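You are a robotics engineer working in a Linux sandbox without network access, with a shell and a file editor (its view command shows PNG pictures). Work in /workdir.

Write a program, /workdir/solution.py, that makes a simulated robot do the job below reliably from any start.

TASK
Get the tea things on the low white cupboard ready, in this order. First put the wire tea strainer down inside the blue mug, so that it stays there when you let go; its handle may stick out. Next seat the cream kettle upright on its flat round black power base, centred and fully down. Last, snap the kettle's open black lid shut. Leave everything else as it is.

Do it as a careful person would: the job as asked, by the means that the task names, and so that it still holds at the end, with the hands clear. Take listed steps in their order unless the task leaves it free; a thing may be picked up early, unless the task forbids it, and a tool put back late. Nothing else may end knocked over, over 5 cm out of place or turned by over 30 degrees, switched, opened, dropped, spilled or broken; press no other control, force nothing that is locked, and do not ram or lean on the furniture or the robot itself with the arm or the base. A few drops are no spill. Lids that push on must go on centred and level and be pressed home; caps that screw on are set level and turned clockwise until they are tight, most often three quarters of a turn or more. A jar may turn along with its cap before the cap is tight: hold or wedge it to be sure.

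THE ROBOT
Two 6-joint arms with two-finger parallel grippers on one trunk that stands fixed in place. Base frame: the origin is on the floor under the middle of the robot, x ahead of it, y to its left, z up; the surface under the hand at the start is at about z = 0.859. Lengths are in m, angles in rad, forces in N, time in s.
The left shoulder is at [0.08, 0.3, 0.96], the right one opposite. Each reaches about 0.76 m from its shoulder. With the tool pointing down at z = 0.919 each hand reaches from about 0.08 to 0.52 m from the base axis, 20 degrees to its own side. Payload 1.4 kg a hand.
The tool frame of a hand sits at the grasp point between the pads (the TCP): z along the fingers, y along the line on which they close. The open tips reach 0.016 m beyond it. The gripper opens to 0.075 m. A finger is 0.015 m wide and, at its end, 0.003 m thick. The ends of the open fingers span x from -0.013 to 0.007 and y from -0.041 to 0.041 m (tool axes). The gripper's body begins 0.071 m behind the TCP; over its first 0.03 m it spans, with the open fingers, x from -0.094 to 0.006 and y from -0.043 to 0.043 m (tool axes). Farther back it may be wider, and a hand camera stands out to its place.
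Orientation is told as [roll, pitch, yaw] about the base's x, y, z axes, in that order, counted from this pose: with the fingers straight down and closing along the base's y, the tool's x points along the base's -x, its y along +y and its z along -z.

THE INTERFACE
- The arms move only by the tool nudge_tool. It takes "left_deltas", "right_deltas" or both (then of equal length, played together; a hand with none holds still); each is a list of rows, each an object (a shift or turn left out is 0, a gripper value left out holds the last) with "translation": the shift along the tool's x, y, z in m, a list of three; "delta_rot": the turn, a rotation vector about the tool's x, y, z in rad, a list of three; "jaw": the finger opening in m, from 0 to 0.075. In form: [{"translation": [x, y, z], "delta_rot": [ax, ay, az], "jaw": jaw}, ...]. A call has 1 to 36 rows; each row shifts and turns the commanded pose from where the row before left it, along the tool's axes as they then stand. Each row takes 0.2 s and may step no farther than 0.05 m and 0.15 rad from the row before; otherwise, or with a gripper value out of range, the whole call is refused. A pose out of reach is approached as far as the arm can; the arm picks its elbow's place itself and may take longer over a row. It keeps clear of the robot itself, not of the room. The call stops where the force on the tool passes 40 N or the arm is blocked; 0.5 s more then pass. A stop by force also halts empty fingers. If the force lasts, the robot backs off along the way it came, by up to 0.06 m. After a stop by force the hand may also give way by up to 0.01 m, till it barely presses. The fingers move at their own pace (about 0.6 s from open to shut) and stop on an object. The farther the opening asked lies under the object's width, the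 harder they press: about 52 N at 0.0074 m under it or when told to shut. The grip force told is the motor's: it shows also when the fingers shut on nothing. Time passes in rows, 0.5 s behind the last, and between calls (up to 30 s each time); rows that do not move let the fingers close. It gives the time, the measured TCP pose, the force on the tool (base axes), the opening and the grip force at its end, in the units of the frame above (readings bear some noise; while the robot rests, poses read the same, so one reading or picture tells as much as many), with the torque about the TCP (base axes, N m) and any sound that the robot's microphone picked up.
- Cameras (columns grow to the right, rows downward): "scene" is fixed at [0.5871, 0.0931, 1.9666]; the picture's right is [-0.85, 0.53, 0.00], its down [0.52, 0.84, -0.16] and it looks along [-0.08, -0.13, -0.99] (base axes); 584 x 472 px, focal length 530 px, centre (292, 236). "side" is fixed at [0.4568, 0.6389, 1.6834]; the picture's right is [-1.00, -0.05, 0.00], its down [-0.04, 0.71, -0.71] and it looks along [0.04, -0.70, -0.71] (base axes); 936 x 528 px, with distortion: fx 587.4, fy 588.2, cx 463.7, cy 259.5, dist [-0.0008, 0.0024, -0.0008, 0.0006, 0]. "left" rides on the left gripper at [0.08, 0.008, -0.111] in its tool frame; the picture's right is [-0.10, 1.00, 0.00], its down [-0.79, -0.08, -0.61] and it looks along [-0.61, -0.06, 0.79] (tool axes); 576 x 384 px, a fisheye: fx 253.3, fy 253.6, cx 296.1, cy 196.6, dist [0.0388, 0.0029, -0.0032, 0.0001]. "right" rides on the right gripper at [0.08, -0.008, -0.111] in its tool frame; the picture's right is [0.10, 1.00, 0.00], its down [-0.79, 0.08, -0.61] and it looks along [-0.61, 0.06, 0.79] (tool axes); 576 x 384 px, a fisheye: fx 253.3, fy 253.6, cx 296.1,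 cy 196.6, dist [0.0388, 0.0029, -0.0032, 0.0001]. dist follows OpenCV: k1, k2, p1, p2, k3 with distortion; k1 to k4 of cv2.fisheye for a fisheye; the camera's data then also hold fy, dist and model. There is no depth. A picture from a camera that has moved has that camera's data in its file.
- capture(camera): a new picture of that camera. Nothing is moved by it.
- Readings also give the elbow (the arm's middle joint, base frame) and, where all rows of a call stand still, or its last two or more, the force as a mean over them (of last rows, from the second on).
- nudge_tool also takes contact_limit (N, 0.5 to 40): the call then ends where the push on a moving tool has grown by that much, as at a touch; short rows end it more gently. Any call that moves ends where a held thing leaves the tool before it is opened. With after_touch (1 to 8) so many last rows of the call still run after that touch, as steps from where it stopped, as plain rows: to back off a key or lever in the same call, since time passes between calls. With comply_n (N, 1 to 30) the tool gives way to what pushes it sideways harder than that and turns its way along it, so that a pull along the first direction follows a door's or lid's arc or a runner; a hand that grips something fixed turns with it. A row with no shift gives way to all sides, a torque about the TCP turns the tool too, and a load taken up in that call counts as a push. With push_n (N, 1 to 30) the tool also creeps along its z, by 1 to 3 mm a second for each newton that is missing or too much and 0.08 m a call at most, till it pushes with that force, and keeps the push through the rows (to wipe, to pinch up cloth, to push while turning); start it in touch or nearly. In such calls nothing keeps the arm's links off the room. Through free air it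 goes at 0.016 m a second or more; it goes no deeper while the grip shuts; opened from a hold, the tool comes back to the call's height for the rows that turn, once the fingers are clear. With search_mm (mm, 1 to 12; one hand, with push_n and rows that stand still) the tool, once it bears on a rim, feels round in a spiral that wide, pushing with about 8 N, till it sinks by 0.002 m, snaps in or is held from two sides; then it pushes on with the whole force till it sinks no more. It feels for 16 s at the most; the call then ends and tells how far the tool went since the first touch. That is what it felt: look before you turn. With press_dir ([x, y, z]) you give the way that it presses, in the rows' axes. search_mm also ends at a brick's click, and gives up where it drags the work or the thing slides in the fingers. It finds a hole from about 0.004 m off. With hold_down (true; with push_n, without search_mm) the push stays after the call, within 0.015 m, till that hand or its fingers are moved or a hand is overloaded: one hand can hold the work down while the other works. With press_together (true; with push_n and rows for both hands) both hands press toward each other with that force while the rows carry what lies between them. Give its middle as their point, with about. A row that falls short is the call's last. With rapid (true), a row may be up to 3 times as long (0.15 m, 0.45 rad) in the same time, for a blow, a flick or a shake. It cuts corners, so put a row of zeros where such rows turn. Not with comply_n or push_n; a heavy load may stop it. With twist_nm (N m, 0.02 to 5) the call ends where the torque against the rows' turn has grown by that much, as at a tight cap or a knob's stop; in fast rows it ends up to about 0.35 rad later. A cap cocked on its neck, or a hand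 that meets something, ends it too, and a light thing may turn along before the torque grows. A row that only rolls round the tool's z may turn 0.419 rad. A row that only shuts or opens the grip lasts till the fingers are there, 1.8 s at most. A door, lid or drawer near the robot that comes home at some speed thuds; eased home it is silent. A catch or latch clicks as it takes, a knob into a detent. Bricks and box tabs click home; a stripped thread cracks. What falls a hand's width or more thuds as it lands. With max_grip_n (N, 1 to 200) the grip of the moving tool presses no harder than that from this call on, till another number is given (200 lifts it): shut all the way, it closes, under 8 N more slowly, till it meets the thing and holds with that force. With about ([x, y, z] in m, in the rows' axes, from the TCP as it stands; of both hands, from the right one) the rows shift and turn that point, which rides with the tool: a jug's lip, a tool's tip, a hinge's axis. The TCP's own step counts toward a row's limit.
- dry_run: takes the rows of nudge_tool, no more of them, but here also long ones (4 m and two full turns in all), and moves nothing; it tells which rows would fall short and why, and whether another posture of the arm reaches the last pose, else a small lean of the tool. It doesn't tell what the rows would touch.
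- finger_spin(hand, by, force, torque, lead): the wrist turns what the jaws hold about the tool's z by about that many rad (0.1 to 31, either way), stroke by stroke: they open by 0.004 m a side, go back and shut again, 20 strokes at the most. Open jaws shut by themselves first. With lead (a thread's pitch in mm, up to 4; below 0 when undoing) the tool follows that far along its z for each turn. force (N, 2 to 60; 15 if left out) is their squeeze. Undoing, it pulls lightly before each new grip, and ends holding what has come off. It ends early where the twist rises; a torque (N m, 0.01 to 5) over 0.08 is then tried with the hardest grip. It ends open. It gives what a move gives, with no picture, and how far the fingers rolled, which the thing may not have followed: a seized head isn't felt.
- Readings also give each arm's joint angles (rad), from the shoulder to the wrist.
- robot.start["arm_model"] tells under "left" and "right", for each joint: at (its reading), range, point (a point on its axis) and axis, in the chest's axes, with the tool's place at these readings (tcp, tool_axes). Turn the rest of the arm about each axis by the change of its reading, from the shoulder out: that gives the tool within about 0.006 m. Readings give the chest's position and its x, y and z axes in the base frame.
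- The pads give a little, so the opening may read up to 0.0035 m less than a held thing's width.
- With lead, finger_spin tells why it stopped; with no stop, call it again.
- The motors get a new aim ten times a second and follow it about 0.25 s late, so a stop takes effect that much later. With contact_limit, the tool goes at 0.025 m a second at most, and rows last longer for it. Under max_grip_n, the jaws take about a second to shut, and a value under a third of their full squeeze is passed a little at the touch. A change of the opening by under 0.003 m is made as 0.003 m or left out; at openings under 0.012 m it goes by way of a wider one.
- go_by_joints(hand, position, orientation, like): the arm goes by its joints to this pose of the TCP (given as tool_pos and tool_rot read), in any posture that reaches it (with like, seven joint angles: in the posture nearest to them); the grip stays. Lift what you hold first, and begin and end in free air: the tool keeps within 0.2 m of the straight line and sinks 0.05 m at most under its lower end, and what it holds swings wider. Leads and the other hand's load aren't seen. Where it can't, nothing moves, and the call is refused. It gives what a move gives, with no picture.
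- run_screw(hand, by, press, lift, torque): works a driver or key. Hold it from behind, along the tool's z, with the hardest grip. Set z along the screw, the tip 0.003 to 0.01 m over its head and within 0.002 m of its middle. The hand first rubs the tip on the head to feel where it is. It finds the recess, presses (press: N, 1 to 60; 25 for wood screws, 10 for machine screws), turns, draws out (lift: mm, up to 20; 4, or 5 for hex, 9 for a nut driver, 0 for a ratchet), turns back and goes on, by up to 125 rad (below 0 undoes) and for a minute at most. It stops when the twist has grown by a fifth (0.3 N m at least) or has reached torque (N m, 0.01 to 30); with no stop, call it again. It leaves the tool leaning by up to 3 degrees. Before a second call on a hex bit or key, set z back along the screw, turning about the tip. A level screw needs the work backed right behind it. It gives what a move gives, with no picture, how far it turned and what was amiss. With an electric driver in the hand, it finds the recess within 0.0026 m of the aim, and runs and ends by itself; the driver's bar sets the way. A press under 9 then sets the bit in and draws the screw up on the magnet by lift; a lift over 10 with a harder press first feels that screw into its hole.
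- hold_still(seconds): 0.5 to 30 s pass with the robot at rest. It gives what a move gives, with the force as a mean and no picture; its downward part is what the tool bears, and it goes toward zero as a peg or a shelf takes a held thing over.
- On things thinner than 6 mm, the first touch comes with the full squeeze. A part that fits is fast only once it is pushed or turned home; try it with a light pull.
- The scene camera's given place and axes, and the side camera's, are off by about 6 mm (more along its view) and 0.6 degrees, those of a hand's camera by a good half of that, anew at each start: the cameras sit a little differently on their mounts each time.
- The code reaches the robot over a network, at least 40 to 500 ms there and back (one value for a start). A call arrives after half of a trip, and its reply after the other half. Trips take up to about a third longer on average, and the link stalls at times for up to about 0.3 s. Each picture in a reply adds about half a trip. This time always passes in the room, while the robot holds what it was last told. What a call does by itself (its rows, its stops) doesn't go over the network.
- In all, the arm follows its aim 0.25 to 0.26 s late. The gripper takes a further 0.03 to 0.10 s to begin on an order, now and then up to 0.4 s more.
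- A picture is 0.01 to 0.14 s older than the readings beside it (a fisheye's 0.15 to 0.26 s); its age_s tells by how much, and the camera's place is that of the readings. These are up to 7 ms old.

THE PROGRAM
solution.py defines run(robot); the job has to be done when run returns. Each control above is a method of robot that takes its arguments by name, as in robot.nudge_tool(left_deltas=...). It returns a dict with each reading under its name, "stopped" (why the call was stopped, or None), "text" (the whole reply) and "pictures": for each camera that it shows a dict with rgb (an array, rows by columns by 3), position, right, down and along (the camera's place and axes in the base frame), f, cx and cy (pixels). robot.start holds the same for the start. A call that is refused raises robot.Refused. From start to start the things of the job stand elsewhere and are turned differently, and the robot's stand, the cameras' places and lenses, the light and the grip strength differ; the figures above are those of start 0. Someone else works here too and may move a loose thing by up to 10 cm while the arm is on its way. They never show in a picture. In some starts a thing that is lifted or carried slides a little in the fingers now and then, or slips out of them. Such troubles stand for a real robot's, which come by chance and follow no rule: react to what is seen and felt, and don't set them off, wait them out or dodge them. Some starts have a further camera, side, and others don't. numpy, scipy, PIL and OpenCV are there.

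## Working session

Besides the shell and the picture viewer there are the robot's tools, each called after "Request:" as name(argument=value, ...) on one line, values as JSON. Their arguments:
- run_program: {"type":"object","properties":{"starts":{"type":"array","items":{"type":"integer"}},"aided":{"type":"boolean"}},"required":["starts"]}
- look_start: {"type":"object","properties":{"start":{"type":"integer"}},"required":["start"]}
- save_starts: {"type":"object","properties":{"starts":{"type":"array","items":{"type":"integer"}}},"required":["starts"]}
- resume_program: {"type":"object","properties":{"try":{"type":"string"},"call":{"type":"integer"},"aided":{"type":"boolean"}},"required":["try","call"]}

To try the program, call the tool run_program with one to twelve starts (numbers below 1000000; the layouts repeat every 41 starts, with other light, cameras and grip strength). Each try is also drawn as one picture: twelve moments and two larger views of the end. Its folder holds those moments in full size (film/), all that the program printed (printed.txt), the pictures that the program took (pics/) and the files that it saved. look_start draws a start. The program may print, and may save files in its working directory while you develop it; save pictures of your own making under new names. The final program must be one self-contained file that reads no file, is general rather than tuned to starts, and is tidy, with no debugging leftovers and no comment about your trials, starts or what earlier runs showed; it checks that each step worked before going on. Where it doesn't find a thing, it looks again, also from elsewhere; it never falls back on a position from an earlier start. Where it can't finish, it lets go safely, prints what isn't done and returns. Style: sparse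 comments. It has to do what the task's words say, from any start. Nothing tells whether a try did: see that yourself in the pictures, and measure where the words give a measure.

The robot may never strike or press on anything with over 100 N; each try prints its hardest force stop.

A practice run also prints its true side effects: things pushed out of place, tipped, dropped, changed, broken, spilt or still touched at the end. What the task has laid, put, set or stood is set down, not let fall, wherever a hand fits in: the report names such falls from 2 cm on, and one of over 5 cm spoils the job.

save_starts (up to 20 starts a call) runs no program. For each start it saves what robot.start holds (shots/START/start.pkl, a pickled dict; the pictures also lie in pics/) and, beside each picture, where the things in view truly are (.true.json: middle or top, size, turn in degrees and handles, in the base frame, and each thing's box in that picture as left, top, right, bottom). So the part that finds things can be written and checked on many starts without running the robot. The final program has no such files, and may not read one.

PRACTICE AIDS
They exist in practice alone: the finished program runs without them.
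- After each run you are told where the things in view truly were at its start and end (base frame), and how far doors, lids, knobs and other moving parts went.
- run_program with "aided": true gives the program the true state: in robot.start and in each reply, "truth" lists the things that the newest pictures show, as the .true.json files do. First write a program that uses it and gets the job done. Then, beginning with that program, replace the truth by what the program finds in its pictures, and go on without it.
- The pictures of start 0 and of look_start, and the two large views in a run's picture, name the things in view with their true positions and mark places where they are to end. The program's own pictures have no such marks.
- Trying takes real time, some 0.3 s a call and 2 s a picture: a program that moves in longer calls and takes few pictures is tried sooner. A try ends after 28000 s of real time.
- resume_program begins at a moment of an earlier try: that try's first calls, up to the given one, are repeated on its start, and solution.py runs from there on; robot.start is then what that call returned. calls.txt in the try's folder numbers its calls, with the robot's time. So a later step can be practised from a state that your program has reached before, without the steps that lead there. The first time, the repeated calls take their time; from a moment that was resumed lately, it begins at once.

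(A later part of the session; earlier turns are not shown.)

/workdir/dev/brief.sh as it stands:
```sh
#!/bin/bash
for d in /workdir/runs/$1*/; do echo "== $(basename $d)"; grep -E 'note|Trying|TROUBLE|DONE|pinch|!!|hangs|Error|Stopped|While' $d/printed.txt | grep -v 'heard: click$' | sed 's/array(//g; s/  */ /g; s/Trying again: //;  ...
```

Request:
run_program(starts=[286,270,276,255,256,257,259,260])

```text
start 286: the program ran to its end; ended at 566 s after 268 calls; force stops 0; side effects: none; picture: runs/067_start286/film.png
truly, at the start (base frame, m): tea strainer middle [0.422, -0.183, 0.884], turned 89.0 degrees; mug top [0.575, -0.131, 0.867], turned 3.0 degrees; kettle middle [0.455, -0.015, 0.958], turned -165.0 degrees; kettle base top [0.707, 0.051, 0.891], turned 175.0 degrees; kettle lid middle [0.434, -0.021, 1.116], turned to 81.9 degrees (shut 0.0, open 82.0); blender speed dial middle [0.477, -0.34, 0.945], turned to 0.0 degrees (shut 0.0, open 120.0); right cupboard door middle [0.367, -0.294, 0.67], turned to 0.0 degrees (shut 0.0, open 108.0); kettle switch middle [0.406, 0.072, 0.882], turned to 0.0 degrees (shut 0.0, open 14.0); left cupboard door middle [0.367, 0.154, 0.67], turned to 0.0 degrees (shut 0.0, open 108.0); blender middle [0.57, -0.34, 0.935], turned -90.0 degrees; mug middle [0.593, -0.13, 0.907], turned 3.0 degrees; blender jug middle [0.57, -0.365, 1.113], turned -90.0 degrees; kettle base middle [0.707, 0.05, 0.886], turned 175.0 degrees; blender lid middle [0.57, -0.34, 1.222], turned -90.0 degrees; kettle base cord middle [0.75, 0.024, 0.892]
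truly, at the end (base frame, m): tea strainer middle [0.589, -0.128, 0.953], turned -164.0 degrees; mug top [0.575, -0.131, 0.867], turned 3.0 degrees; kettle middle [0.674, 0.066, 0.978], turned 161.0 degrees; kettle base top [0.709, 0.046, 0.884], turned 176.0 degrees; kettle lid middle [0.696, 0.065, 1.081], turned to -0.0 degrees (shut 0.0, open 82.0); blender speed dial middle [0.477, -0.34, 0.945], turned to 0.0 degrees (shut 0.0, open 120.0); blender jug middle [0.57, -0.365, 1.113], turned -90.0 degrees; blender lid middle [0.57, -0.34, 1.222], turned -90.0 degrees; blender middle [0.57, -0.34, 0.935], turned -90.0 degrees
truly, parts that move: kettle lid turns from 0 (shut) to 82 (open) degrees: 81.9 at the start, -0 to 82 on the way, -0 at the end; blender speed dial turns from 0 (shut) to 120 (open) degrees: 0 at the start, 0 to 0.2 on the way, 0 at the end; right cupboard door turns from 0 (shut) to 108 (open) degrees: 0 at the start, 0 to 0 on the way, -0 at the end; kettle switch turns from 0 (shut) to 14 (open) degrees: 0 at the start, 0 to 0 on the way, -0 at the end; left cupboard door turns from 0 (shut) to 108 (open) degrees: 0 at the start, 0 to 0 on the way, 0 at the end
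                                                                                                                                                                                                                                                                                                                                                                                                                                                                                                                                                                                                                                                                                                                                                                                                                                                                                                                                                                                                                                                                                                                                                                                                                                                                                                                                                                                                                                                                                                                                                                                                                                                                                                                                                                                                                                                                                                                                                                                                                                                                                                                                                                                                                                                                                                                                                                                                                                                                                                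                                                                                                  .

start 270: the program ran to its end; ended at 262 s after 178 calls; force stops 0; side effects: none; picture: runs/067_start270/film.png
truly, at the start (base frame, m): tea strainer middle [0.431, -0.247, 0.884], turned -85.0 degrees; mug top [0.587, -0.232, 0.867], turned 86.0 degrees; kettle middle [0.471, -0.067, 0.958], turned 162.0 degrees; kettle base top [0.653, -0.004, 0.881], turned 127.0 degrees; kettle lid middle [0.45, -0.061, 1.116], turned to 81.8 degrees (shut 0.0, open 82.0); blender speed dial middle [0.477, -0.39, 0.945], turned to 0.0 degrees (shut 0.0, open 120.0); right cupboard door middle [0.367, -0.344, 0.67], turned to 0.0 degrees (shut 0.0, open 108.0); kettle switch middle [0.479, 0.032, 0.882], turned to 0.0 degrees (shut 0.0, open 14.0); blender middle [0.57, -0.39, 0.935], turned -90.0 degrees; left cupboard door middle [0.367, 0.104, 0.67], turned to 0.0 degrees (shut 0.0, open 108.0); mug middle [0.588, -0.214, 0.907], turned 86.0 degrees; blender jug middle [0.57, -0.415, 1.113], turned -90.0 degrees; kettle base middle [0.653, -0.005, 0.876], turned 127.0 degrees; blender lid middle [0.57, -0.39, 1.222], turned -90.0 degrees
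truly, at the end (base frame, m): tea strainer middle [0.604, -0.228, 0.948], turned -151.0 degrees; mug top [0.586, -0.236, 0.867], turned 87.0 degrees; kettle middle [0.665, 0.034, 0.98], turned 158.0 degrees; kettle base top [0.694, 0.005, 0.886], turned 159.0 degrees; kettle lid middle [0.689, 0.036, 1.082], turned to -0.0 degrees (shut 0.0, open 82.0); blender speed dial middle [0.477, -0.39, 0.945], turned to 0.0 degrees (shut 0.0, open 120.0); blender jug middle [0.57, -0.415, 1.113], turned -90.0 degrees; blender lid middle [0.57, -0.39, 1.222], turned -90.0 degrees; blender middle [0.57, -0.39, 0.935], turned -90.0 degrees; mug middle [0.587, -0.218, 0.907], turned 87.0 degrees
truly, parts that move: kettle lid turns from 0 (shut) to 82 (open) degrees: 81.8 at the start, -0 to 82 on the way, -0 at the end; blender speed dial turns from 0 (shut) to 120 (open) degrees: 0 at the start, 0 to 0 on the way, 0 at the end; right cupboard door turns from 0 (shut) to 108 (open) degrees: 0 at the start, 0 to 0 on the way, 0 at the end; kettle switch turns from 0 (shut) to 14 (open) degrees: 0 at the start, 0 to 0 on the way, -0 at the end; left cupboard door turns from 0 (shut) to 108 (open) degrees: 0 at the start, 0 to 0 on the way, 0 at the end
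                                                                                                                                                                                                                                                                                                                                                                                                                                                                                                                                                                                                                                                                                                                                                                                                                                                                                                                                                                                                                                                                                                                                                                                                                                                                                                                                                                                                                                                                                                                                                                                                                                                                                                                                                                                                                                                                                                                                                                                                                                                                                                                                                                                                                                                                                                                                                                                                                                                                                                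                                                                                                  .

start 276: the program ran to its end; ended at 372 s after 237 calls; force stops 0; side effects: kettle base was pushed out of place; picture: runs/067_start276/film.png
truly, at the start (base frame, m): tea strainer middle [0.458, -0.153, 0.884], turned 94.0 degrees; kettle middle [0.524, 0.046, 0.958], turned -171.0 degrees; kettle base top [0.707, 0.12, 0.881], turned 119.0 degrees; kettle lid middle [0.503, 0.042, 1.116], turned to 81.8 degrees (shut 0.0, open 82.0); blender speed dial middle [0.527, -0.29, 0.945], turned to 0.0 degrees (shut 0.0, open 120.0); kettle switch middle [0.485, 0.137, 0.882], turned to 0.0 degrees (shut 0.0, open 14.0); right cupboard door middle [0.417, -0.244, 0.67], turned to 0.0 degrees (shut 0.0, open 108.0); blender middle [0.62, -0.29, 0.935], turned -90.0 degrees; left cupboard door middle [0.417, 0.204, 0.67], turned to 0.0 degrees (shut 0.0, open 108.0); mug middle [0.643, -0.124, 0.907], turned 70.0 degrees; blender jug middle [0.62, -0.315, 1.113], turned -90.0 degrees; kettle base middle [0.707, 0.12, 0.876], turned 119.0 degrees; blender lid middle [0.62, -0.29, 1.222], turned -90.0 degrees; blender cord middle [0.812, -0.19, 0.889]; kettle base cord middle [0.779, 0.091, 0.892]
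truly, at the end (base frame, m): tea strainer middle [0.653, -0.141, 0.953], turned -172.0 degrees; mug top [0.637, -0.142, 0.867], turned 70.0 degrees; kettle middle [0.719, 0.126, 0.977], turned 170.0 degrees; kettle base top [0.753, 0.109, 0.882], turned 158.0 degrees; kettle lid middle [0.744, 0.126, 1.079], turned to -0.0 degrees (shut 0.0, open 82.0); blender speed dial middle [0.527, -0.29, 0.945], turned to 0.0 degrees (shut 0.0, open 120.0); blender jug middle [0.62, -0.315, 1.113], turned -90.0 degrees; blender lid middle [0.62, -0.29, 1.222], turned -90.0 degrees; blender middle [0.62, -0.29, 0.935], turned -90.0 degrees
truly, parts that move: kettle lid turns from 0 (shut) to 82 (open) degrees: 81.8 at the start, -0 to 82 on the way, -0 at the end; blender speed dial turns from 0 (shut) to 120 (open) degrees: 0 at the start, 0 to 0 on the way, 0 at the end; kettle switch turns from 0 (shut) to 14 (open) degrees: 0 at the start, 0 to 0 on the way, 0 at the end; right cupboard door turns from 0 (shut) to 108 (open) degrees: 0 at the start, 0 to 0 on the way, 0 at the end; left cupboard door turns from 0 (shut) to 108 (open) degrees: 0 at the start, 0 to 0 on the way, 0 at the end
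                                                                                                                                                                                                                                                                                                                                                                                                                                                                                                                                                                                                                                                                                                                                                                                                                                                                                                                                                                                                                                                                                                                                                                                                                                                                                                                                                                                                                                                                                                                                                                                                                                                                                                                                                                                                                                                                                                                                                                                                                                                                                                                                                                                                                                                                                                                                                                                                                                                                                                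                                                                                                  .

start 255: the program ran to its end; ended at 218 s after 146 calls; force stops 0; side effects: none; picture: runs/067_start255/film.png
truly, at the start (base frame, m): tea strainer middle [0.361, -0.194, 0.884], turned -93.0 degrees; mug top [0.556, -0.069, 0.867], turned -12.0 degrees; kettle middle [0.469, 0.07, 0.958], turned -180.0 degrees; kettle base top [0.563, 0.301, 0.877], turned -129.0 degrees; kettle lid middle [0.447, 0.069, 1.116], turned to 81.9 degrees (shut 0.0, open 82.0); kettle switch middle [0.445, 0.167, 0.882], turned to -0.0 degrees (shut 0.0, open 14.0); kettle base middle [0.563, 0.301, 0.871], turned -129.0 degrees; blender speed dial middle [0.427, -0.29, 0.945], turned to 0.0 degrees (shut 0.0, open 120.0); left cupboard door middle [0.317, 0.204, 0.67], turned to 0.0 degrees (shut 0.0, open 108.0); blender middle [0.52, -0.29, 0.935], turned -90.0 degrees; blender jug middle [0.52, -0.315, 1.113], turned -90.0 degrees; right cupboard door middle [0.317, -0.244, 0.67], turned to 0.0 degrees (shut 0.0, open 108.0); kettle base cord middle [0.719, 0.143, 0.889]; mug middle [0.574, -0.073, 0.907], turned -12.0 degrees; blender lid middle [0.52, -0.29, 1.222], turned -90.0 degrees; kettle base plug middle [0.778, 0.11, 1.02], turned -90.0 degrees
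truly, at the end (base frame, m): tea strainer middle [0.573, -0.059, 0.952], turned -155.0 degrees; mug top [0.558, -0.066, 0.867], turned -16.0 degrees; kettle middle [0.532, 0.299, 0.974], turned 180.0 degrees; kettle lid middle [0.56, 0.298, 1.075], turned to -0.0 degrees (shut 0.0, open 82.0); blender speed dial middle [0.427, -0.29, 0.945], turned to 0.0 degrees (shut 0.0, open 120.0); blender jug middle [0.52, -0.315, 1.113], turned -90.0 degrees; blender lid middle [0.52, -0.29, 1.222], turned -90.0 degrees; kettle switch middle [0.508, 0.395, 0.898], turned to 0.0 degrees (shut 0.0, open 14.0); blender middle [0.52, -0.29, 0.935], turned -90.0 degrees; kettle base middle [0.563, 0.301, 0.871], turned -129.0 degrees
truly, parts that move: kettle lid turns from 0 (shut) to 82 (open) degrees: 81.9 at the start, -0 to 81.9 on the way, -0 at the end; kettle switch turns from 0 (shut) to 14 (open) degrees: -0 at the start, -0 to -0 on the way, 0 at the end; blender speed dial turns from 0 (shut) to 120 (open) degrees: 0 at the start, 0 to 0 on the way, 0 at the end; left cupboard door turns from 0 (shut) to 108 (open) degrees: 0 at the start, 0 to 0 on the way, 0 at the end; right cupboard door turns from 0 (shut) to 108 (open) degrees: 0 at the start, 0 to 0 on the way, 0 at the end
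                                                                                                                                                                                                                                                                                                                                                                                                                                                                                                                                                                                                                                                                                                                                                                                                                                                                                                                                                                                                                                                                                                                                                                                                                                                                                                                                                                                                                                                                                                                                                                                                                                                                                                                                                                                                                                                                                                                                                                                                                                                                                                                                                                                                                                                                                                                                                                                                                                                                                                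                                                                                                  .

start 256: the program ran to its end; ended at 480 s after 143 calls; force stops 0; side effects: none; picture: runs/067_start256/film.png
truly, at the start (base frame, m): tea strainer middle [0.48, -0.277, 0.884], turned 95.0 degrees; mug top [0.602, -0.197, 0.867], turned -3.0 degrees; kettle middle [0.565, 0.018, 0.958], turned -179.0 degrees; kettle base top [0.745, 0.144, 0.877], turned 152.0 degrees; kettle lid middle [0.543, 0.017, 1.116], turned to 82.0 degrees (shut 0.0, open 82.0); kettle switch middle [0.54, 0.114, 0.882], turned to 0.0 degrees (shut 0.0, open 14.0); left cupboard door middle [0.417, 0.154, 0.67], turned to 0.0 degrees (shut 0.0, open 108.0); blender speed dial middle [0.527, -0.34, 0.945], turned to 0.0 degrees (shut 0.0, open 120.0); right cupboard door middle [0.417, -0.294, 0.67], turned to 0.0 degrees (shut 0.0, open 108.0); blender middle [0.62, -0.34, 0.935], turned -90.0 degrees; kettle base middle [0.745, 0.144, 0.872], turned 152.0 degrees; blender jug middle [0.62, -0.365, 1.113], turned -90.0 degrees; mug middle [0.62, -0.198, 0.907], turned -3.0 degrees
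truly, at the end (base frame, m): tea strainer middle [0.662, -0.251, 0.885], turned 170.0 degrees; mug top [0.593, -0.185, 0.867], turned -10.0 degrees; kettle middle [0.565, 0.018, 0.958], turned -179.0 degrees; kettle base top [0.745, 0.144, 0.877], turned 152.0 degrees; kettle lid middle [0.543, 0.017, 1.116], turned to 82.0 degrees (shut 0.0, open 82.0); blender speed dial middle [0.527, -0.34, 0.945], turned to 0.0 degrees (shut 0.0, open 120.0); blender jug middle [0.62, -0.365, 1.113], turned -90.0 degrees; blender lid middle [0.62, -0.34, 1.222], turned -90.0 degrees; blender middle [0.62, -0.34, 0.935], turned -90.0 degrees; mug middle [0.611, -0.188, 0.907], turned -10.0 degrees
truly, parts that move: kettle lid turns from 0 (shut) to 82 (open) degrees: 82 at the start, 82 to 82 on the way, 82 at the end; kettle switch turns from 0 (shut) to 14 (open) degrees: 0 at the start, 0 to 0 on the way, 0 at the end; left cupboard door turns from 0 (shut) to 108 (open) degrees: 0 at the start, 0 to 0 on the way, 0 at the end; blender speed dial turns from 0 (shut) to 120 (open) degrees: 0 at the start, 0 to 0 on the way, 0 at the end; right cupboard door turns from 0 (shut) to 108 (open) degrees: 0 at the start, 0 to 0 on the way, 0 at the end
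                                                                                                                                                                                                                                                                                                                                                                                                                                                                                                                                                                                                                                                                                                                                                                                                                                                                                                                                                                                                                                                                                                                                                                                                                                                                                                                                                                                                                                                                                                                                                                                                                                                                                                                                                                                                                                                                                                                                                                                                                                                                                                                                                                                                                                                                                                                                                                                                                                                                                                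                                                                                                  .

start 257: the program ran to its end; ended at 334 s after 191 calls; force stops 0; side effects: none; picture: runs/067_start257/film.png
truly, at the start (base frame, m): tea strainer middle [0.44, -0.18, 0.884], turned -90.0 degrees; mug top [0.611, -0.189, 0.867], turned 98.0 degrees; kettle middle [0.516, 0.019, 0.958], turned -180.0 degrees; kettle base top [0.692, 0.142, 0.877], turned 108.0 degrees; kettle lid middle [0.494, 0.018, 1.116], turned to 82.0 degrees (shut 0.0, open 82.0); blender speed dial middle [0.477, -0.34, 0.945], turned to 0.0 degrees (shut 0.0, open 120.0); kettle switch middle [0.492, 0.115, 0.882], turned to 0.0 degrees (shut 0.0, open 14.0); right cupboard door middle [0.367, -0.294, 0.67], turned to 0.0 degrees (shut 0.0, open 108.0); left cupboard door middle [0.367, 0.154, 0.67], turned to 0.0 degrees (shut 0.0, open 108.0); blender middle [0.57, -0.34, 0.935], turned -90.0 degrees; mug middle [0.608, -0.171, 0.907], turned 98.0 degrees; kettle base middle [0.692, 0.142, 0.871], turned 108.0 degrees; blender jug middle [0.57, -0.365, 1.113], turned -90.0 degrees; kettle base cord middle [0.701, 0.053, 0.905]; blender lid middle [0.57, -0.34, 1.222], turned -90.0 degrees
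truly, at the end (base frame, m): tea strainer middle [0.628, -0.19, 0.955], turned 177.0 degrees; mug top [0.616, -0.19, 0.867], turned 102.0 degrees; kettle middle [0.661, 0.15, 0.974], turned 166.0 degrees; kettle base top [0.693, 0.143, 0.877], turned 108.0 degrees; kettle lid middle [0.688, 0.143, 1.075], turned to -0.0 degrees (shut 0.0, open 82.0); blender speed dial middle [0.477, -0.34, 0.945], turned to 0.0 degrees (shut 0.0, open 120.0); blender jug middle [0.57, -0.365, 1.113], turned -90.0 degrees; blender lid middle [0.57, -0.34, 1.222], turned -90.0 degrees; blender middle [0.57, -0.34, 0.935], turned -90.0 degrees
truly, parts that move: kettle lid turns from 0 (shut) to 82 (open) degrees: 82 at the start, -0 to 82 on the way, -0 at the end; blender speed dial turns from 0 (shut) to 120 (open) degrees: 0 at the start, 0 to 0 on the way, 0 at the end; kettle switch turns from 0 (shut) to 14 (open) degrees: 0 at the start, 0 to 0 on the way, 0 at the end; right cupboard door turns from 0 (shut) to 108 (open) degrees: 0 at the start, 0 to 0 on the way, 0 at the end; left cupboard door turns from 0 (shut) to 108 (open) degrees: 0 at the start, 0 to 0 on the way, 0 at the end
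                                                                                                                                                                                                                                                                                                                                                                                                                                                                                                                                                                                                                                                                                                                                                                                                                                                                                                                                                                                                                                                                                                                                                                                                                                                                                                                                                                                                                                                                                                                                                                                                                                                                                                                                                                                                                                                                                                                                                                                                                                                                                                                                                                                                                                                                                                                                                                                                                                                                                                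                                                                                                  .

start 259: the program ran to its end; ended at 306 s after 185 calls; force stops 0; side effects: none; picture: runs/067_start259/film.png
truly, at the start (base frame, m): tea strainer middle [0.469, -0.296, 0.884], turned -77.0 degrees; mug top [0.598, -0.23, 0.867], turned 94.0 degrees; kettle middle [0.568, -0.031, 0.958], turned 180.0 degrees; kettle base top [0.725, 0.082, 0.877], turned 161.0 degrees; kettle lid middle [0.546, -0.031, 1.116], turned to 82.0 degrees (shut 0.0, open 82.0); kettle switch middle [0.544, 0.066, 0.882], turned to 0.0 degrees (shut 0.0, open 14.0); blender speed dial middle [0.527, -0.39, 0.945], turned to 0.0 degrees (shut 0.0, open 120.0); left cupboard door middle [0.417, 0.104, 0.67], turned to 0.0 degrees (shut 0.0, open 108.0); right cupboard door middle [0.417, -0.344, 0.67], turned to 0.0 degrees (shut 0.0, open 108.0); blender middle [0.62, -0.39, 0.935], turned -90.0 degrees; blender drive middle [0.62, -0.39, 1.006], turned to 0.0 degrees (shut 0.0, open 180.0); kettle base middle [0.725, 0.082, 0.871], turned 161.0 degrees; blender jug middle [0.62, -0.415, 1.113], turned -90.0 degrees; mug middle [0.597, -0.212, 0.907], turned 94.0 degrees
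truly, at the end (base frame, m): tea strainer middle [0.615, -0.228, 0.952], turned -176.0 degrees; mug top [0.598, -0.23, 0.867], turned 94.0 degrees; kettle middle [0.697, 0.092, 0.974], turned 162.0 degrees; kettle base top [0.725, 0.082, 0.877], turned 161.0 degrees; kettle lid middle [0.723, 0.083, 1.075], turned to -0.0 degrees (shut 0.0, open 82.0); blender speed dial middle [0.527, -0.39, 0.945], turned to 0.0 degrees (shut 0.0, open 120.0); blender jug middle [0.62, -0.415, 1.113], turned -90.0 degrees; blender lid middle [0.62, -0.39, 1.222], turned -90.0 degrees; blender drive middle [0.62, -0.39, 1.006], turned to 0.0 degrees (shut 0.0, open 180.0); blender middle [0.62, -0.39, 0.935], turned -90.0 degrees; mug middle [0.597, -0.212, 0.907], turned 94.0 degrees
truly, parts that move: kettle lid turns from 0 (shut) to 82 (open) degrees: 82 at the start, -0 to 82 on the way, -0 at the end; kettle switch turns from 0 (shut) to 14 (open) degrees: 0 at the start, 0 to 0 on the way, 0 at the end; blender speed dial turns from 0 (shut) to 120 (open) degrees: 0 at the start, 0 to 0 on the way, 0 at the end; left cupboard door turns from 0 (shut) to 108 (open) degrees: 0 at the start, 0 to 0 on the way, 0 at the end; right cupboard door turns from 0 (shut) to 108 (open) degrees: 0 at the start, 0 to 0 on the way, 0 at the end; blender drive turns from 0 (shut) to 180 (open) degrees: 0 at the start, 0 to 0 on the way, 0 at the end
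                                                                                                                                                                                                                                                                                                                                                                                                                                                                                                                                                                                                                                                                                                                                                                                                                                                                                                                                                                                                                                                                                                                                                                                                                                                                                                                                                                                                                                                                                                                                                                                                                                                                                                                                                                                                                                                                                                                                                                                                                                                                                                                                                                                                                                                                                                                                                                                                                                                                                                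                                                                                                  .

start 260: the program ran to its end; ended at 354 s after 216 calls; force stops 0; side effects: none; picture: runs/067_start260/film.png
truly, at the start (base frame, m): tea strainer middle [0.44, -0.18, 0.884], turned -90.0 degrees; mug top [0.554, -0.15, 0.867], turned -105.0 degrees; kettle middle [0.517, 0.019, 0.958], turned 180.0 degrees; kettle base top [0.678, 0.134, 0.877], turned -55.0 degrees; kettle lid middle [0.495, 0.018, 1.116], turned to 82.0 degrees (shut 0.0, open 82.0); blender speed dial middle [0.477, -0.34, 0.945], turned to 0.0 degrees (shut 0.0, open 120.0); kettle switch middle [0.493, 0.115, 0.882], turned to 0.0 degrees (shut 0.0, open 14.0); right cupboard door middle [0.367, -0.294, 0.67], turned to 0.0 degrees (shut 0.0, open 108.0); left cupboard door middle [0.367, 0.154, 0.67], turned to 0.0 degrees (shut 0.0, open 108.0); blender middle [0.57, -0.34, 0.935], turned -90.0 degrees; mug middle [0.549, -0.167, 0.907], turned -105.0 degrees; kettle base middle [0.678, 0.134, 0.871], turned -55.0 degrees; blender jug middle [0.57, -0.365, 1.113], turned -90.0 degrees; blender lid middle [0.57, -0.34, 1.222], turned -90.0 degrees
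truly, at the end (base frame, m): tea strainer middle [0.579, -0.138, 0.952], turned -158.0 degrees; mug top [0.563, -0.144, 0.867], turned -114.0 degrees; kettle middle [0.649, 0.143, 0.974], turned 165.0 degrees; kettle base top [0.678, 0.134, 0.877], turned -54.0 degrees; kettle lid middle [0.675, 0.135, 1.075], turned to -0.0 degrees (shut 0.0, open 82.0); blender speed dial middle [0.477, -0.34, 0.945], turned to 0.0 degrees (shut 0.0, open 120.0); blender jug middle [0.57, -0.365, 1.113], turned -90.0 degrees; blender lid middle [0.57, -0.34, 1.222], turned -90.0 degrees; blender middle [0.57, -0.34, 0.935], turned -90.0 degrees; mug middle [0.556, -0.16, 0.907], turned -114.0 degrees; kettle switch middle [0.651, 0.242, 0.898], turned to 0.0 degrees (shut 0.0, open 14.0)
truly, parts that move: kettle lid turns from 0 (shut) to 82 (open) degrees: 82 at the start, -0 to 82 on the way, -0 at the end; blender speed dial turns from 0 (shut) to 120 (open) degrees: 0 at the start, 0 to 0 on the way, 0 at the end; kettle switch turns from 0 (shut) to 14 (open) degrees: 0 at the start, 0 to 0 on the way, 0 at the end; right cupboard door turns from 0 (shut) to 108 (open) degrees: 0 at the start, 0 to 0 on the way, 0 at the end; left cupboard door turns from 0 (shut) to 108 (open) degrees: 0 at the start, 0 to 0 on the way, 0 at the end
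                                                                                                                                                                                                                                                                                                                                                                                                                                                                                                                                                                                                                                                                                                                                                                                                                                                                                                                                                                                                                                                                                                                                                                                                                                                                                                                                                                                                                                                                                                                                                                                                                                                                                                                                                                                                                                                                                                                                                                                                                                                                                                                                                                                                                                                                                                                                                                                                                                                                                                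                                                                                                  .
```

```bash
cd /workdir; dev/brief.sh 067
```

```text
== 067_start255
 pinch right [0.08 1.45 0. 3.14]| flat 1.5
== 067_start256
 pinch right [ 0.07 1.75 -0.34 3.14]|the strainer didn't go into the mug.| pinch right part [ 0.015 -0.03 ] [0. 1.75 0. 3.14]| pinch right [ 0.07 1.75 -0.17 3.14]|the strainer didn't go into the mug.|the strainer is out of reach.|the strainer is out of reach.|the strainer is out of reach.|the strainer is out of reach.|the strainer is out of reach.|the strainer is out of reach.|the strainer is out of reach.|the strainer is out of reach.|the strainer is out of reach.|the strainer is out of reach.|the strainer is out of reach.|the strainer is out of reach.|the strainer is out of reach.|the strainer is out of reach.|the strainer is out of reach.|the strainer is out of reach.|Stopped: the strainer isn't in the mug. Not done: strainer in the mug,
== 067_start257
 pinch right [0.08 1.75 0. 3.14]| !! stopped in row 5 (right hand): the held thing left the tool; the c|the strainer isn't in the fingers.| pinch right [0.08 1.75 0. 3.14]| !! right hand out of reach, approached as far as the arm can: row 24 |the right hand was stopped: out of reach.| flat 1.4| !! stopped (left hand): the held thing left the tool; the commanded p|the kettle can't be carried on: it has slipped in the fingers.
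== 067_start259
 pinch right [0.08 1.45 0. 3.14]| !! stopped in row 7 (right hand): the held thing left the tool; the c|the right hand was stopped: stopped in row 7 (right hand): the held th| pinch right [0.09 1.9 0. 3.14]| !! stopped in row 5 (right hand): the held thing left the tool; the c|the strainer isn't in the fingers.| pinch right [0.07 1.6 0.17 3.14]| flat 0.4
== 067_start260
 pinch right [0.08 1.75 0. 3.14]|the strainer isn't in the fingers.| pinch right [0.08 1.75 0. 3.14]|the strainer doesn't lie as it seemed to.| pinch right [0.08 1.75 0. 3.14]|the strainer isn't in the fingers.| pinch right [0.08 1.75 0. 3.14]|the strainer doesn't lie as it seemed to.| pinch right [0.08 1.75 0. 3.14]| flat 0.6
== 067_start270
 pinch right [0.07 1.75 0.17 3.14]| flat 2.7|the base has moved.| fouled 13.6 [0.707 0.003 0.884]
== 067_start276
 pinch right [0.07 1.6 0. 3.14]| flat 2.9|the base has moved.| fouled 12.8 [0.765 0.109 0.878]
== 067_start286
 pinch right [0.08 1.75 0. 3.14]|the strainer isn't where it was.| pinch right [ 0.07 1.75 -0.34 3.14]|the strainer isn't in the fingers.|the strainer is out of reach.| pinch right [0.08 1. 0. 3.14]|the strainer isn't where it was.| pinch right [0.08 2.05 0. 0. ]| pinch right part [0.028 0.019] [0. 1.45 0. 0. ]| pinch right [ 0.07 1. -0.17 3.14]| fouled 9.9 [0.718 0.042 0.877]
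```

```bash
cd /workdir; ls; ls dev keep; cat runs/067_start256/printed.txt | head -100
```

```text
__pycache__
dev
keep
pics
runs
shots
solution.py
src
start0
dev:
__pycache__
armprobe.py
brief.sh
build.sh
cm.py
common.py
crop.py
cs.py
devlib.py
ed.py
errmodel.py
exp1.py
exp10.py
exp11.py
exp12.py
exp13.py
exp14.py
exp15.py
exp16.py
exp17.py
exp18.py
exp19.py
exp2.py
exp20.py
exp21.py
exp22.py
exp23.py
exp24.py
exp25.py
exp3.py
exp4.py
exp5.py
exp6.py
exp7.py
exp8.py
exp9.py
fingerfit.py
handview.py
kin0.py
load.py
mont.py
pr.sh
rect.py
shape.pkl
shapefit.py
shapefit_lib.py
shots.py
sum.sh
t_agree.py
t_detect.py
t_hand.py
t_lid.py
t_plan.py
table.py
vs.py

keep:
solution_030.py
solution_035.py
solution_063.py
src_030
src_035
src_043
src_046
src_047
src_053
src_060
src_062
src_063
Done: looking round.
   pinch right [ 0.07  1.75 -0.34  3.14]
5 t25 r pick_strainer 
6 t32 r pick_strainer 
7 t43 r pick_strainer st81/6 j16.7 in[ 62   0 -16]
8 t55 r dip_strainer st88/6 j16.7 in[ 59   0 -15]
9 t63 r dip_strainer st77/6 j16.7 in[ 60   0 -14]
Trying again: the strainer didn't go into the mug.
10 t87 s find  DOUBT mug strainer
11 t87 s find 
12 t87 s strainer_is_in 
   pinch right part [ 0.015 -0.03 ] [0.   1.75 0.   3.14]
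13 t109 r check_lie 
14 t113 r pick_strainer 
15 t117 r pick_strainer 
16 t142 s strainer_is_in  DOUBT strainer
17 t142 s find  DOUBT strainer
18 t142 s find 
   pinch right [ 0.07  1.75 -0.17  3.14]
19 t164 r check_lie 
20 t168 r pick_strainer 
21 t174 r pick_strainer 
22 t186 r pick_strainer st76/6 j16.7 in[ 61   0 -10]
23 t196 r dip_strainer st65/6 j16.7 in[ 61   0 -10]
24 t206 r dip_strainer st88/6 j16.7 in[ 60   0 -10]
Trying again: the strainer didn't go into the mug.
25 t239 s find  DOUBT mug strainer
26 t239 s find 
27 t239 s strainer_is_in 
Trying again: the strainer is out of reach.
28 t239 s strainer_is_in  DOUBT strainer
29 t239 s find  DOUBT strainer
30 t239 s find 
Trying again: the strainer is out of reach.
31 t239 s strainer_is_in  DOUBT strainer
32 t239 s find  DOUBT strainer
33 t239 s find  DOUBT strainer
34 t239 s find  DOUBT strainer
35 t239 s find 
Trying again: the strainer is out of reach.
36 t239 s strainer_is_in  DOUBT strainer
37 t239 s find  DOUBT strainer
38 t239 s find 
Trying again: the strainer is out of reach.
39 t239 s strainer_is_in  DOUBT strainer
40 t239 s find  DOUBT strainer
41 t239 s find 
Trying again: the strainer is out of reach.
42 t239 s strainer_is_in  DOUBT strainer
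43 t239 s find  DOUBT strainer
44 t239 s find 
Trying again: the strainer is out of reach.
45 t239 s strainer_is_in  DOUBT strainer
46 t239 s find  DOUBT strainer
47 t239 s find 
Trying again: the strainer is out of reach.
48 t239 s strainer_is_in  DOUBT strainer
49 t239 s find  DOUBT strainer
50 t239 s find 
Trying again: the strainer is out of reach.
51 t239 s strainer_is_in  DOUBT strainer
52 t239 s find  DOUBT strainer
53 t239 s find 
Trying again: the strainer is out of reach.
54 t239 s strainer_is_in  DOUBT strainer
55 t239 s find  DOUBT strainer
56 t239 s find 
Trying again: the strainer is out of reach.
57 t239 s strainer_is_in  DOUBT strainer
58 t239 s find  DOUBT strainer
59 t239 s find 
Trying again: the strainer is out of reach.
60 t239 s strainer_is_in  DOUBT strainer
61 t239 s find  DOUBT strainer
62 t239 s find 
Trying again: the strainer is out of reach.
63 t239 s strainer_is_in  DOUBT strainer
64 t239 s find  DOUBT strainer
65 t239 s find 
Trying again: the strainer is out of reach.
66 t239 s strainer_is_in  DOUBT strainer
67 t239 s find  DOUBT strainer
68 t239 s find 
Trying again: the strainer is out of reach.
69 t239 s strainer_is_in  DOUBT strainer
70 t239 s find  DOUBT strainer
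71 t239 s find 
Trying again: the strainer is out of reach.
72 t239 s strainer_is_in  DOUBT strainer
73 t239 s find  DOUBT strainer
74 t239 s find 
Trying again: the strainer is out of reach.
Stopped: the strainer isn't in the mug. Not done: strainer in the mug, kettle on its base, lid shut, last check.
                                                                                                                                                                                                                                                                                                                                                                                                                                                                                                                                                                                                                                                                                                                                                                                                                                                                                                                                                                                                                                                                                                                                                                                                                                                                                                                                                                                                                                                                                                                                                                                                                                                                                                                                                                                                                                                                                                                                                                                                                                                                                                                                                                               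                                                                                                                                                                                                                                                                                                                                                                                                                                                                                                                                                                                                                                                                                                                                                                                                                                                                                                                                         .
```

```bash
cd /workdir; cp -r src keep/src_067; cat src/h_strainer.py
```

```text
# ---------------------------------------------------------------- the strainer

PINCH_JAW, NEAR_JAW = 0.04, 0.026
OVER_MUG = 0.12
MESH_SHOWS = 0.55
STRAINER_BALLS = np.array([(0, 0, -0.004, 0.035), (0.04, 0, 0, 0.009), (-0.05, 0, 0, 0.009),
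                           (-0.11, 0, 0, 0.009), (-0.133, 0, 0, 0.009)])
# Where to pinch, each with its x along the wire: the handle, the small hook opposite, and spots round the rim.
HANDLE, HOOK = np.eye(4), pose(0.045 * X_AXIS, np.eye(3))
RIM = [pose(0.0335 * heading(a), turn(UP * (a - np.sign(a) * np.pi / 2))) for a in (-1.6, -1.1, -0.6, 0.6, 1.1, 1.6)]


def balls_in_tool(held, balls):
    return np.hstack([place(held, balls[:, :3]), balls[:, 3:]])


def over(T, height):
    return shifted(backed(T, height / 2), UP * height / 2)


def is_raised(T):
    return T[..., 2, 3] > TABLE + 0.06


def lifted(T):
    """Where the tool goes with the strainer just pinched: straight up if that lies on the mug's rim."""
    return np.where(is_raised(T)[..., None, None], shifted(T, 0.05 * UP), over(T, 0.04))


def pinch(S, part, along, dip, cant, roll, jaw=PINCH_JAW):
    """Tool poses that pinch a part, and the strainer's pose in the tool once the pads have squared it."""
    along, dip, cant, roll = np.broadcast_arrays(along, dip, cant, roll)
    P = S @ part
    lean = turn(cant[..., None] * P[:3, 0])
    wire = P[:3, 3] - along[..., None] * P[:3, 0]
    T = pose(wire, lean @ tool_axes(yaw_of(P), dip, roll))
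    tips = [(x, y, 0.016) for x in (0.005, -0.008) for y in (-jaw / 2, jaw / 2)]
    height = np.maximum(wire[..., 2] - 0.01 - 0.01 * np.abs(cant), TABLE - 0.004)
    T = backed(T, ((height - place(T, tips)[..., 2].min(-1)) / -T[..., 2, 2])[..., None])
    squaring = turn(-X_AXIS * wrap(4 * np.arctan2(P[2, 1], P[2, 2])) / 4)
    return T, np.linalg.inv(T) @ pose(P[:3, 3], lean @ P[:3, :3] @ squaring) @ np.linalg.inv(part)


class StrainerJob(Watcher):
    def plan_dip(self, hand, held):
        """Merit and pose of the best way into the mug for the strainer as it is held."""
        yaw, tilt = combinations(ALL_ROUND[::2], np.arange(0.05, 0.56, 0.1))
        side = -1 if held[2, 2] > 0.4 else 1
        down = strainer_in_mug(self.sight.where("mug"), yaw, tilt, side) @ np.linalg.inv(held)
        merit = self.ease(hand, down, 0.035, touch=("mug",), skip=("strainer",))
        stages = shifted(down, OVER_MUG * UP), shifted(backed(down, 0.07), 0.03 * UP)
        merit = self.least_ease(merit, hand, stages, 0.035, skip=("strainer",))
        merit += 0.1 - 0.3 * np.abs(tilt - 0.4) - 0.05 * np.abs(inverse(hand, down)[0][:, 4:]).sum(1)
        i = merit.argmax()
        return merit[i], (yaw[i], tilt[i], side)

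    def rate_pinches(self, hand, tools):
        merit = self.ease(hand, tools, PINCH_JAW, 0.015, touch=("table",), skip=("strainer",))
        return self.least_ease(merit, hand, (over(tools, 0.05), lifted(tools)), PINCH_JAW, 0.015, skip=("strainer",))

    def pinches(self, S, hand, rolls, part=HANDLE):
        """The free pinches with their merits, best first."""
        if part is HANDLE:
            spots = [0.06, 0.07, 0.082] if is_raised(S) else [0.07, 0.082, 0.094]
            ways = combinations(spots, np.arange(0.85, 2.7, 0.15), [0, -0.17, 0.17, -0.34, 0.34], rolls)
        else:
            ways = combinations(0.0, np.arange(1.45, 2.1, 0.15), 0.0, rolls)
        self.furnish(hand)
        merit = self.rate_pinches(hand, pinch(S, part, *ways)[0])
        along, dip, cant, roll = ways
        merit -= 4 * np.abs(along - 0.08) + 0.2 * np.abs(dip - 1.5) + 0.1 * (hand == "left")
        merit -= np.abs(cant) * (0.8 + 50 * (along - 0.07))
        # The higher fingertip has to get under the wires' top.
        merit[(cant != 0) & (S[2, 3] - along * S[2, 0] - TABLE < 0.003 + 0.02 * np.abs(cant))] = -1
        return [(merit[i], (part, along[i], dip[i], cant[i], roll[i])) for i in np.argsort(-merit) if merit[i] > -0.2]

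    def plan_pick(self, S):
        """Merit, hand and way of the best pinch that also goes into the mug, with the camera over the bowl."""
        best = (-1.0, None, None)
        for hand in ("right", "left"):
            for merit, way in self.pinches(S, hand, [np.pi]):
                if merit > best[0]:
                    best = max(best, (min(merit, self.plan_dip(hand, pinch(S, *way)[1])[0]), hand, way), key=lambda b: b[0])
        return best

    def plan_lay(self, hand, held):
        """Merit and tool pose for laying the held strainer down where it is easy to take up again."""
        room, blender = self.furnish(hand), self.sight.where("blender")[:3, 3]
        draws = self.rng.uniform([blender[0] - 0.17, blender[1], -np.pi], [blender[0], blender[1] + 0.55, np.pi], (1200, 3))
        lie = min(LIES, key=lambda lie: lie[2, :3] @ held[2, :3])
        S = pose(np.c_[draws[:, :2], np.full(len(draws), TABLE)], turn(draws[:, 2:] * UP)) @ lie
        balls = place(S, STRAINER_BALLS[:, :3])
        clear = (room.distance(balls, ("table", "strainer")) - STRAINER_BALLS[:, 3]).min(1) > 0.02
        S = S[clear & (balls[..., 0].min(1) > room.front + 0.03)]
        tools = shifted(S @ np.linalg.inv(held), 0.002 * UP)
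        merit, best = self.rate_pinches(hand, tools), (-1.0, None)
        for i in np.argsort(-merit + 0.1 * np.abs(inverse(hand, tools)[0] - self.sight.posture(hand)).max(1))[:60]:
            if merit[i] > best[0] and best[0] < 0.8:
                best = max(best, (min(merit[i], self.plan_pick(S[i])[0]), tools[i]), key=lambda b: b[0])
        return best

    def check_lie(self, hand, near):
        """From far above, a strainer looks the same either way up; a near view tells."""
        sight, S = self.sight, self.sight.where("strainer")
        self.travel(hand, self.vantage(hand, near, "strainer"))
        picture = self.picture(hand)
        if abs(S[2, 2]) > 0.9:
            sight.choose_lie(hand, picture, self.last["scene"].pose[:3, 3], "strainer", LIES[:2])
        self.take_in(hand, picture)
        if "strainer" in self.doubted or S[2, 2] * sight.where("strainer")[2, 2] < -0.5:
            raise Lost("the strainer doesn't lie as it seemed to")

    def pick_strainer(self, hand, way):
        sight = self.sight

        def tool_at(height):
            return over(pinch(sight.where("strainer"), *way)[0], height)

        on_cupboard = not is_raised(sight.where("strainer"))
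        if on_cupboard and "strainer" in self.handled:
            self.check_lie(hand, tool_at(0.05))
        self.travel(hand, tool_at(0.05), PINCH_JAW)
        self.look(hand, "strainer")
        self.settle(hand, tool_at(0.022), 0.002)
        if on_cupboard:
            self.look(hand, "strainer")
        self.settle(hand, tool_at(0.0), 0.0015, tries=3)
        self.handled.add("strainer")
        T, held = pinch(sight.where("strainer"), *way, NEAR_JAW)
        if way[3]:
            # Leaning fingers reach lower once they are nearly shut.
            self.grip(hand, NEAR_JAW)
            self.settle(hand, T, 0.001, tries=2)
        self.grip(hand, 0.0)
        sight.put("strainer", held, [0.003, 0.001, 0.002, 0.05, 0.05, 0.03], hand)
        self.load[hand] = balls_in_tool(held, STRAINER_BALLS)
        self.slide(hand, lifted(self.tool(hand)))
        self.picked_at = self.tool(hand)
        if way[0] is HANDLE:
            self.check_strainer(hand)

    def fingers_empty(self, hand):
        """The opening tells this only if the wires lie side by side between the pads."""
        held = self.sight.value["strainer"]
        return self.sight.jaw[hand] < 0.006 and abs(held[1, 1]) > 0.7 and abs(held[1, 3]) < 0.025

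    def check_strainer(self, hand, *needed):
        sight = self.sight
        if self.fingers_empty(hand):
            self.doubted.add("strainer")
            raise Lost("the strainer isn't in the fingers")
        sight.loosen("strainer", [0.004, 0.0005, 0.001, 0.01, 0.07, 0.012], np.linalg.inv(sight.value["strainer"])[:3, 3])
        self.look(hand, "strainer", *needed)
        self.load[hand] = balls_in_tool(sight.value["strainer"], STRAINER_BALLS)

    def lay_strainer(self, hand):
        T = self.plan_lay(hand, self.sight.value["strainer"])[1]
        if T is None:
            raise Trouble("there is no place to lay the strainer down")
        self.travel(hand, over(T, 0.04))
        self.settle(hand, T, 0.002, tries=2)
        self.let_go(hand, "strainer", PINCH_JAW)
        self.slide(hand, over(self.tool(hand), 0.06))
        self.doubted.add("strainer")

    def lower_into_mug(self, hand, down):
        """The bowl is a close fit in the mouth; where it sticks on the rim, a small circle frees it."""
        ring = self.sight.value["strainer"][:3, 3]
        self.settle(hand, shifted(down, 0.095 * UP), 0.001, ring)
        for height in (0.07, 0.055, 0.04, 0.02):
            T = shifted(down, height * UP)
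            miss = self.settle(hand, T, 0.002, ring, 1 + (height > 0.06))
            if 0.008 < miss < 0.022:
                self.slide(hand, *shifted(T, circle(0.005, 0, 7)[0]), step=0.004)
                miss = self.settle(hand, T, 0.002, ring, 1)
            if miss > 0.012:
                return False
        self.settle(hand, down, 0.002, ring, 2)
        return True

    def dip_strainer(self, hand):
        """Lowers the held strainer into the mug and lets go; False if it is held the wrong way for that."""
        sight = self.sight
        self.furnish(hand)
        merit, way = self.plan_dip(hand, sight.value["strainer"])
        if merit < 0.1 or np.linalg.inv(sight.value["strainer"])[0, 3] > -0.025:
            return False

        def tool_at(height):
            return shifted(strainer_in_mug(sight.where("mug"), *way), UP * height) @ np.linalg.inv(sight.value["strainer"])

        self.travel(hand, self.vantage(hand, tool_at(OVER_MUG), "mug"))
        self.check_strainer(hand, "mug")
        self.furnish(hand)
        merit, way = self.plan_dip(hand, sight.value["strainer"])
        if merit < 0:
            return False
        self.travel(hand, tool_at(OVER_MUG))
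        self.check_strainer(hand, "mug")
        if not self.lower_into_mug(hand, tool_at(0.0)):
            self.slide(hand, tool_at(OVER_MUG))
            self.doubted.add("mug")
            raise Lost("the strainer didn't go into the mug")
        self.let_go(hand, "strainer", 0.035)
        sight.loosen("strainer", [0.002, 0.002, 0.002, 0.1, 0.15, 0.1])
        self.slide(hand, shifted(backed(self.tool(hand), 0.07), 0.03 * UP))
        self.look(hand)
        return True

    def let_go(self, hand, name, jaw):
        if name in self.sight.holder:
            self.sight.hand_over(name, None, [0.003, 0.003, 0.003, 0.02, 0.02, 0.02])
        self.load[hand] = None
        self.grip(hand, jaw)

    def look_at_rim(self, hand):
        """Looks at the mug from the side, from where all round its rim is in view."""
        sight, picture = self.sight, self.last.get(hand) or self.picture(hand)
        poses = sight.now(hand, picture)
        round_rim = place(poses["mug"], np.vstack([circle(0.07, z, 10)[0] for z in (0.1, 0.17)]))
        yaw, aside, away = self.rng.uniform([-1.2, -0.7, 0.15], [1.2, 0.7, 0.22], (80, 3)).T
        tools = pose(poses["mug"][:3, 3] + 0.21 * UP - away[:, None] * heading(yaw), tool_axes(yaw + aside, 0.8))
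        cameras = tools @ np.linalg.inv(poses[hand]) @ poses["camera"]
        seen = [sight.unhidden(picture, {**poses, "camera": camera}, round_rim, "mug").mean() for camera in cameras]
        self.furnish(hand)
        self.travel(hand, tools[np.argmax(self.ease(hand, tools, sight.jaw[hand], 0.04) + seen - away)])
        self.look(hand, "mug")

    def seek_at_mug(self, hand):
        """From above, the mesh shows in the mouth both if it is in the mug and if it has caught on the rim."""
        sight = self.sight
        from_above = sight.mesh_in_mouth("scene", self.last["scene"])
        if from_above < MESH_SHOWS:
            return
        self.look_at_rim(hand)
        M, views = sight.where("mug"), {camera: self.last[camera] for camera in ("scene", hand)}
        merit, S = sight.match_handle(views, strainer_on_rim(M, *combinations(ALL_ROUND, np.arange(1.2, 1.7, 0.06))))
        found = merit + np.nan_to_num(sight.mesh_in_mouth(hand, views[hand]), nan=0.5) > 1.2
        if not found:
            leans = combinations(ALL_ROUND, np.arange(0.3, 0.63, 0.04), [1, -1])
            merit, S = sight.match_handle(views, strainer_in_mug(M, *leans))
            found = merit + np.nan_to_num(from_above, nan=0.7) > 1.2
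        self.go_home(hand)
        if found:
            sight.put("strainer", S, [0.004, 0.004, 0.004, 0.1, 0.04, 0.04])
            self.doubted.discard("strainer")

    def strainer_is_in(self):
        for hand in SIDE:
            self.go_home(hand)
        self.find("mug")
        self.look("scene", "mug")
        if "strainer" in self.doubted or self.verdict["strainer"][1] < 0.2:
            self.doubted.add("strainer")
            self.seek_at_mug("right" if self.sight.where("mug")[1, 3] < 0.05 else "left")
        return self.bowl_under(0.075)

    def bowl_under(self, height):
        """Whether the strainer lies loose with the middle of its ring in the mug, under this height."""
        sight = self.sight
        if self.doubted & {"mug", "strainer"} or "strainer" in sight.holder:
            return False
        return from_can(spot(np.linalg.inv(sight.where("mug")), sight.where("strainer")[:3, 3]), 0.025, 0, height) < 0

    def fetch_strainer(self):
        """Takes a pinch that leads into the mug, or else one for laying the strainer down elsewhere."""
        S = self.sight.where("strainer")
        options = [self.plan_pick(S)]
        if options[0][0] < 0.35:
            parts = [HANDLE] if is_raised(S) else [HANDLE, *RIM] if S[2, 2] > 0.7 else [HANDLE, HOOK]
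            options += [(merit - 0.3 - 0.2 * (part is not HANDLE), hand, way) for hand in SIDE for part in parts
                        for merit, way in self.pinches(S, hand, [0, np.pi], part)[:1]]
        merit, hand, way = max(options, key=lambda option: option[0])
        if way is None:
            if not is_raised(S):
                self.doubted.add("strainer")
            raise Lost("the strainer is out of reach")
        self.go_home(other(hand))
        self.pick_strainer(hand, way)

    def put_strainer_in_mug(self):
        sight = self.sight
        for attempt in range(24):
            hand = sight.holder.get("strainer")
            if attempt == 3:
                self.handled.add("strainer")
            try:
                if hand and self.fingers_empty(hand):
                    self.let_go(hand, "strainer", PINCH_JAW)
                    self.doubted.add("strainer")
                    self.slide(hand, over(self.tool(hand), 0.03))
                elif hand:
                    if "mug" in self.doubted:
                        self.travel(hand, self.picked_at)
                        self.seek("scene")
                    if self.doubted & {"mug", "strainer"} or not self.dip_strainer(hand):
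                        self.lay_strainer(hand)
                elif "strainer" in self.handled and self.strainer_is_in():
                    break
                else:
                    self.find(*THINGS)
                    self.fetch_strainer()
            except Lost as reason:
                print(f"Trying again: {reason}.")
        if not self.bowl_under(MUG_HEIGHT + 0.01):
            raise Trouble("the strainer isn't in the mug")
        if not self.bowl_under(0.075):
            print("The strainer's bowl hangs in the mug, but its handle and hook rest on the rim.")
        self.watched.discard("strainer")
```

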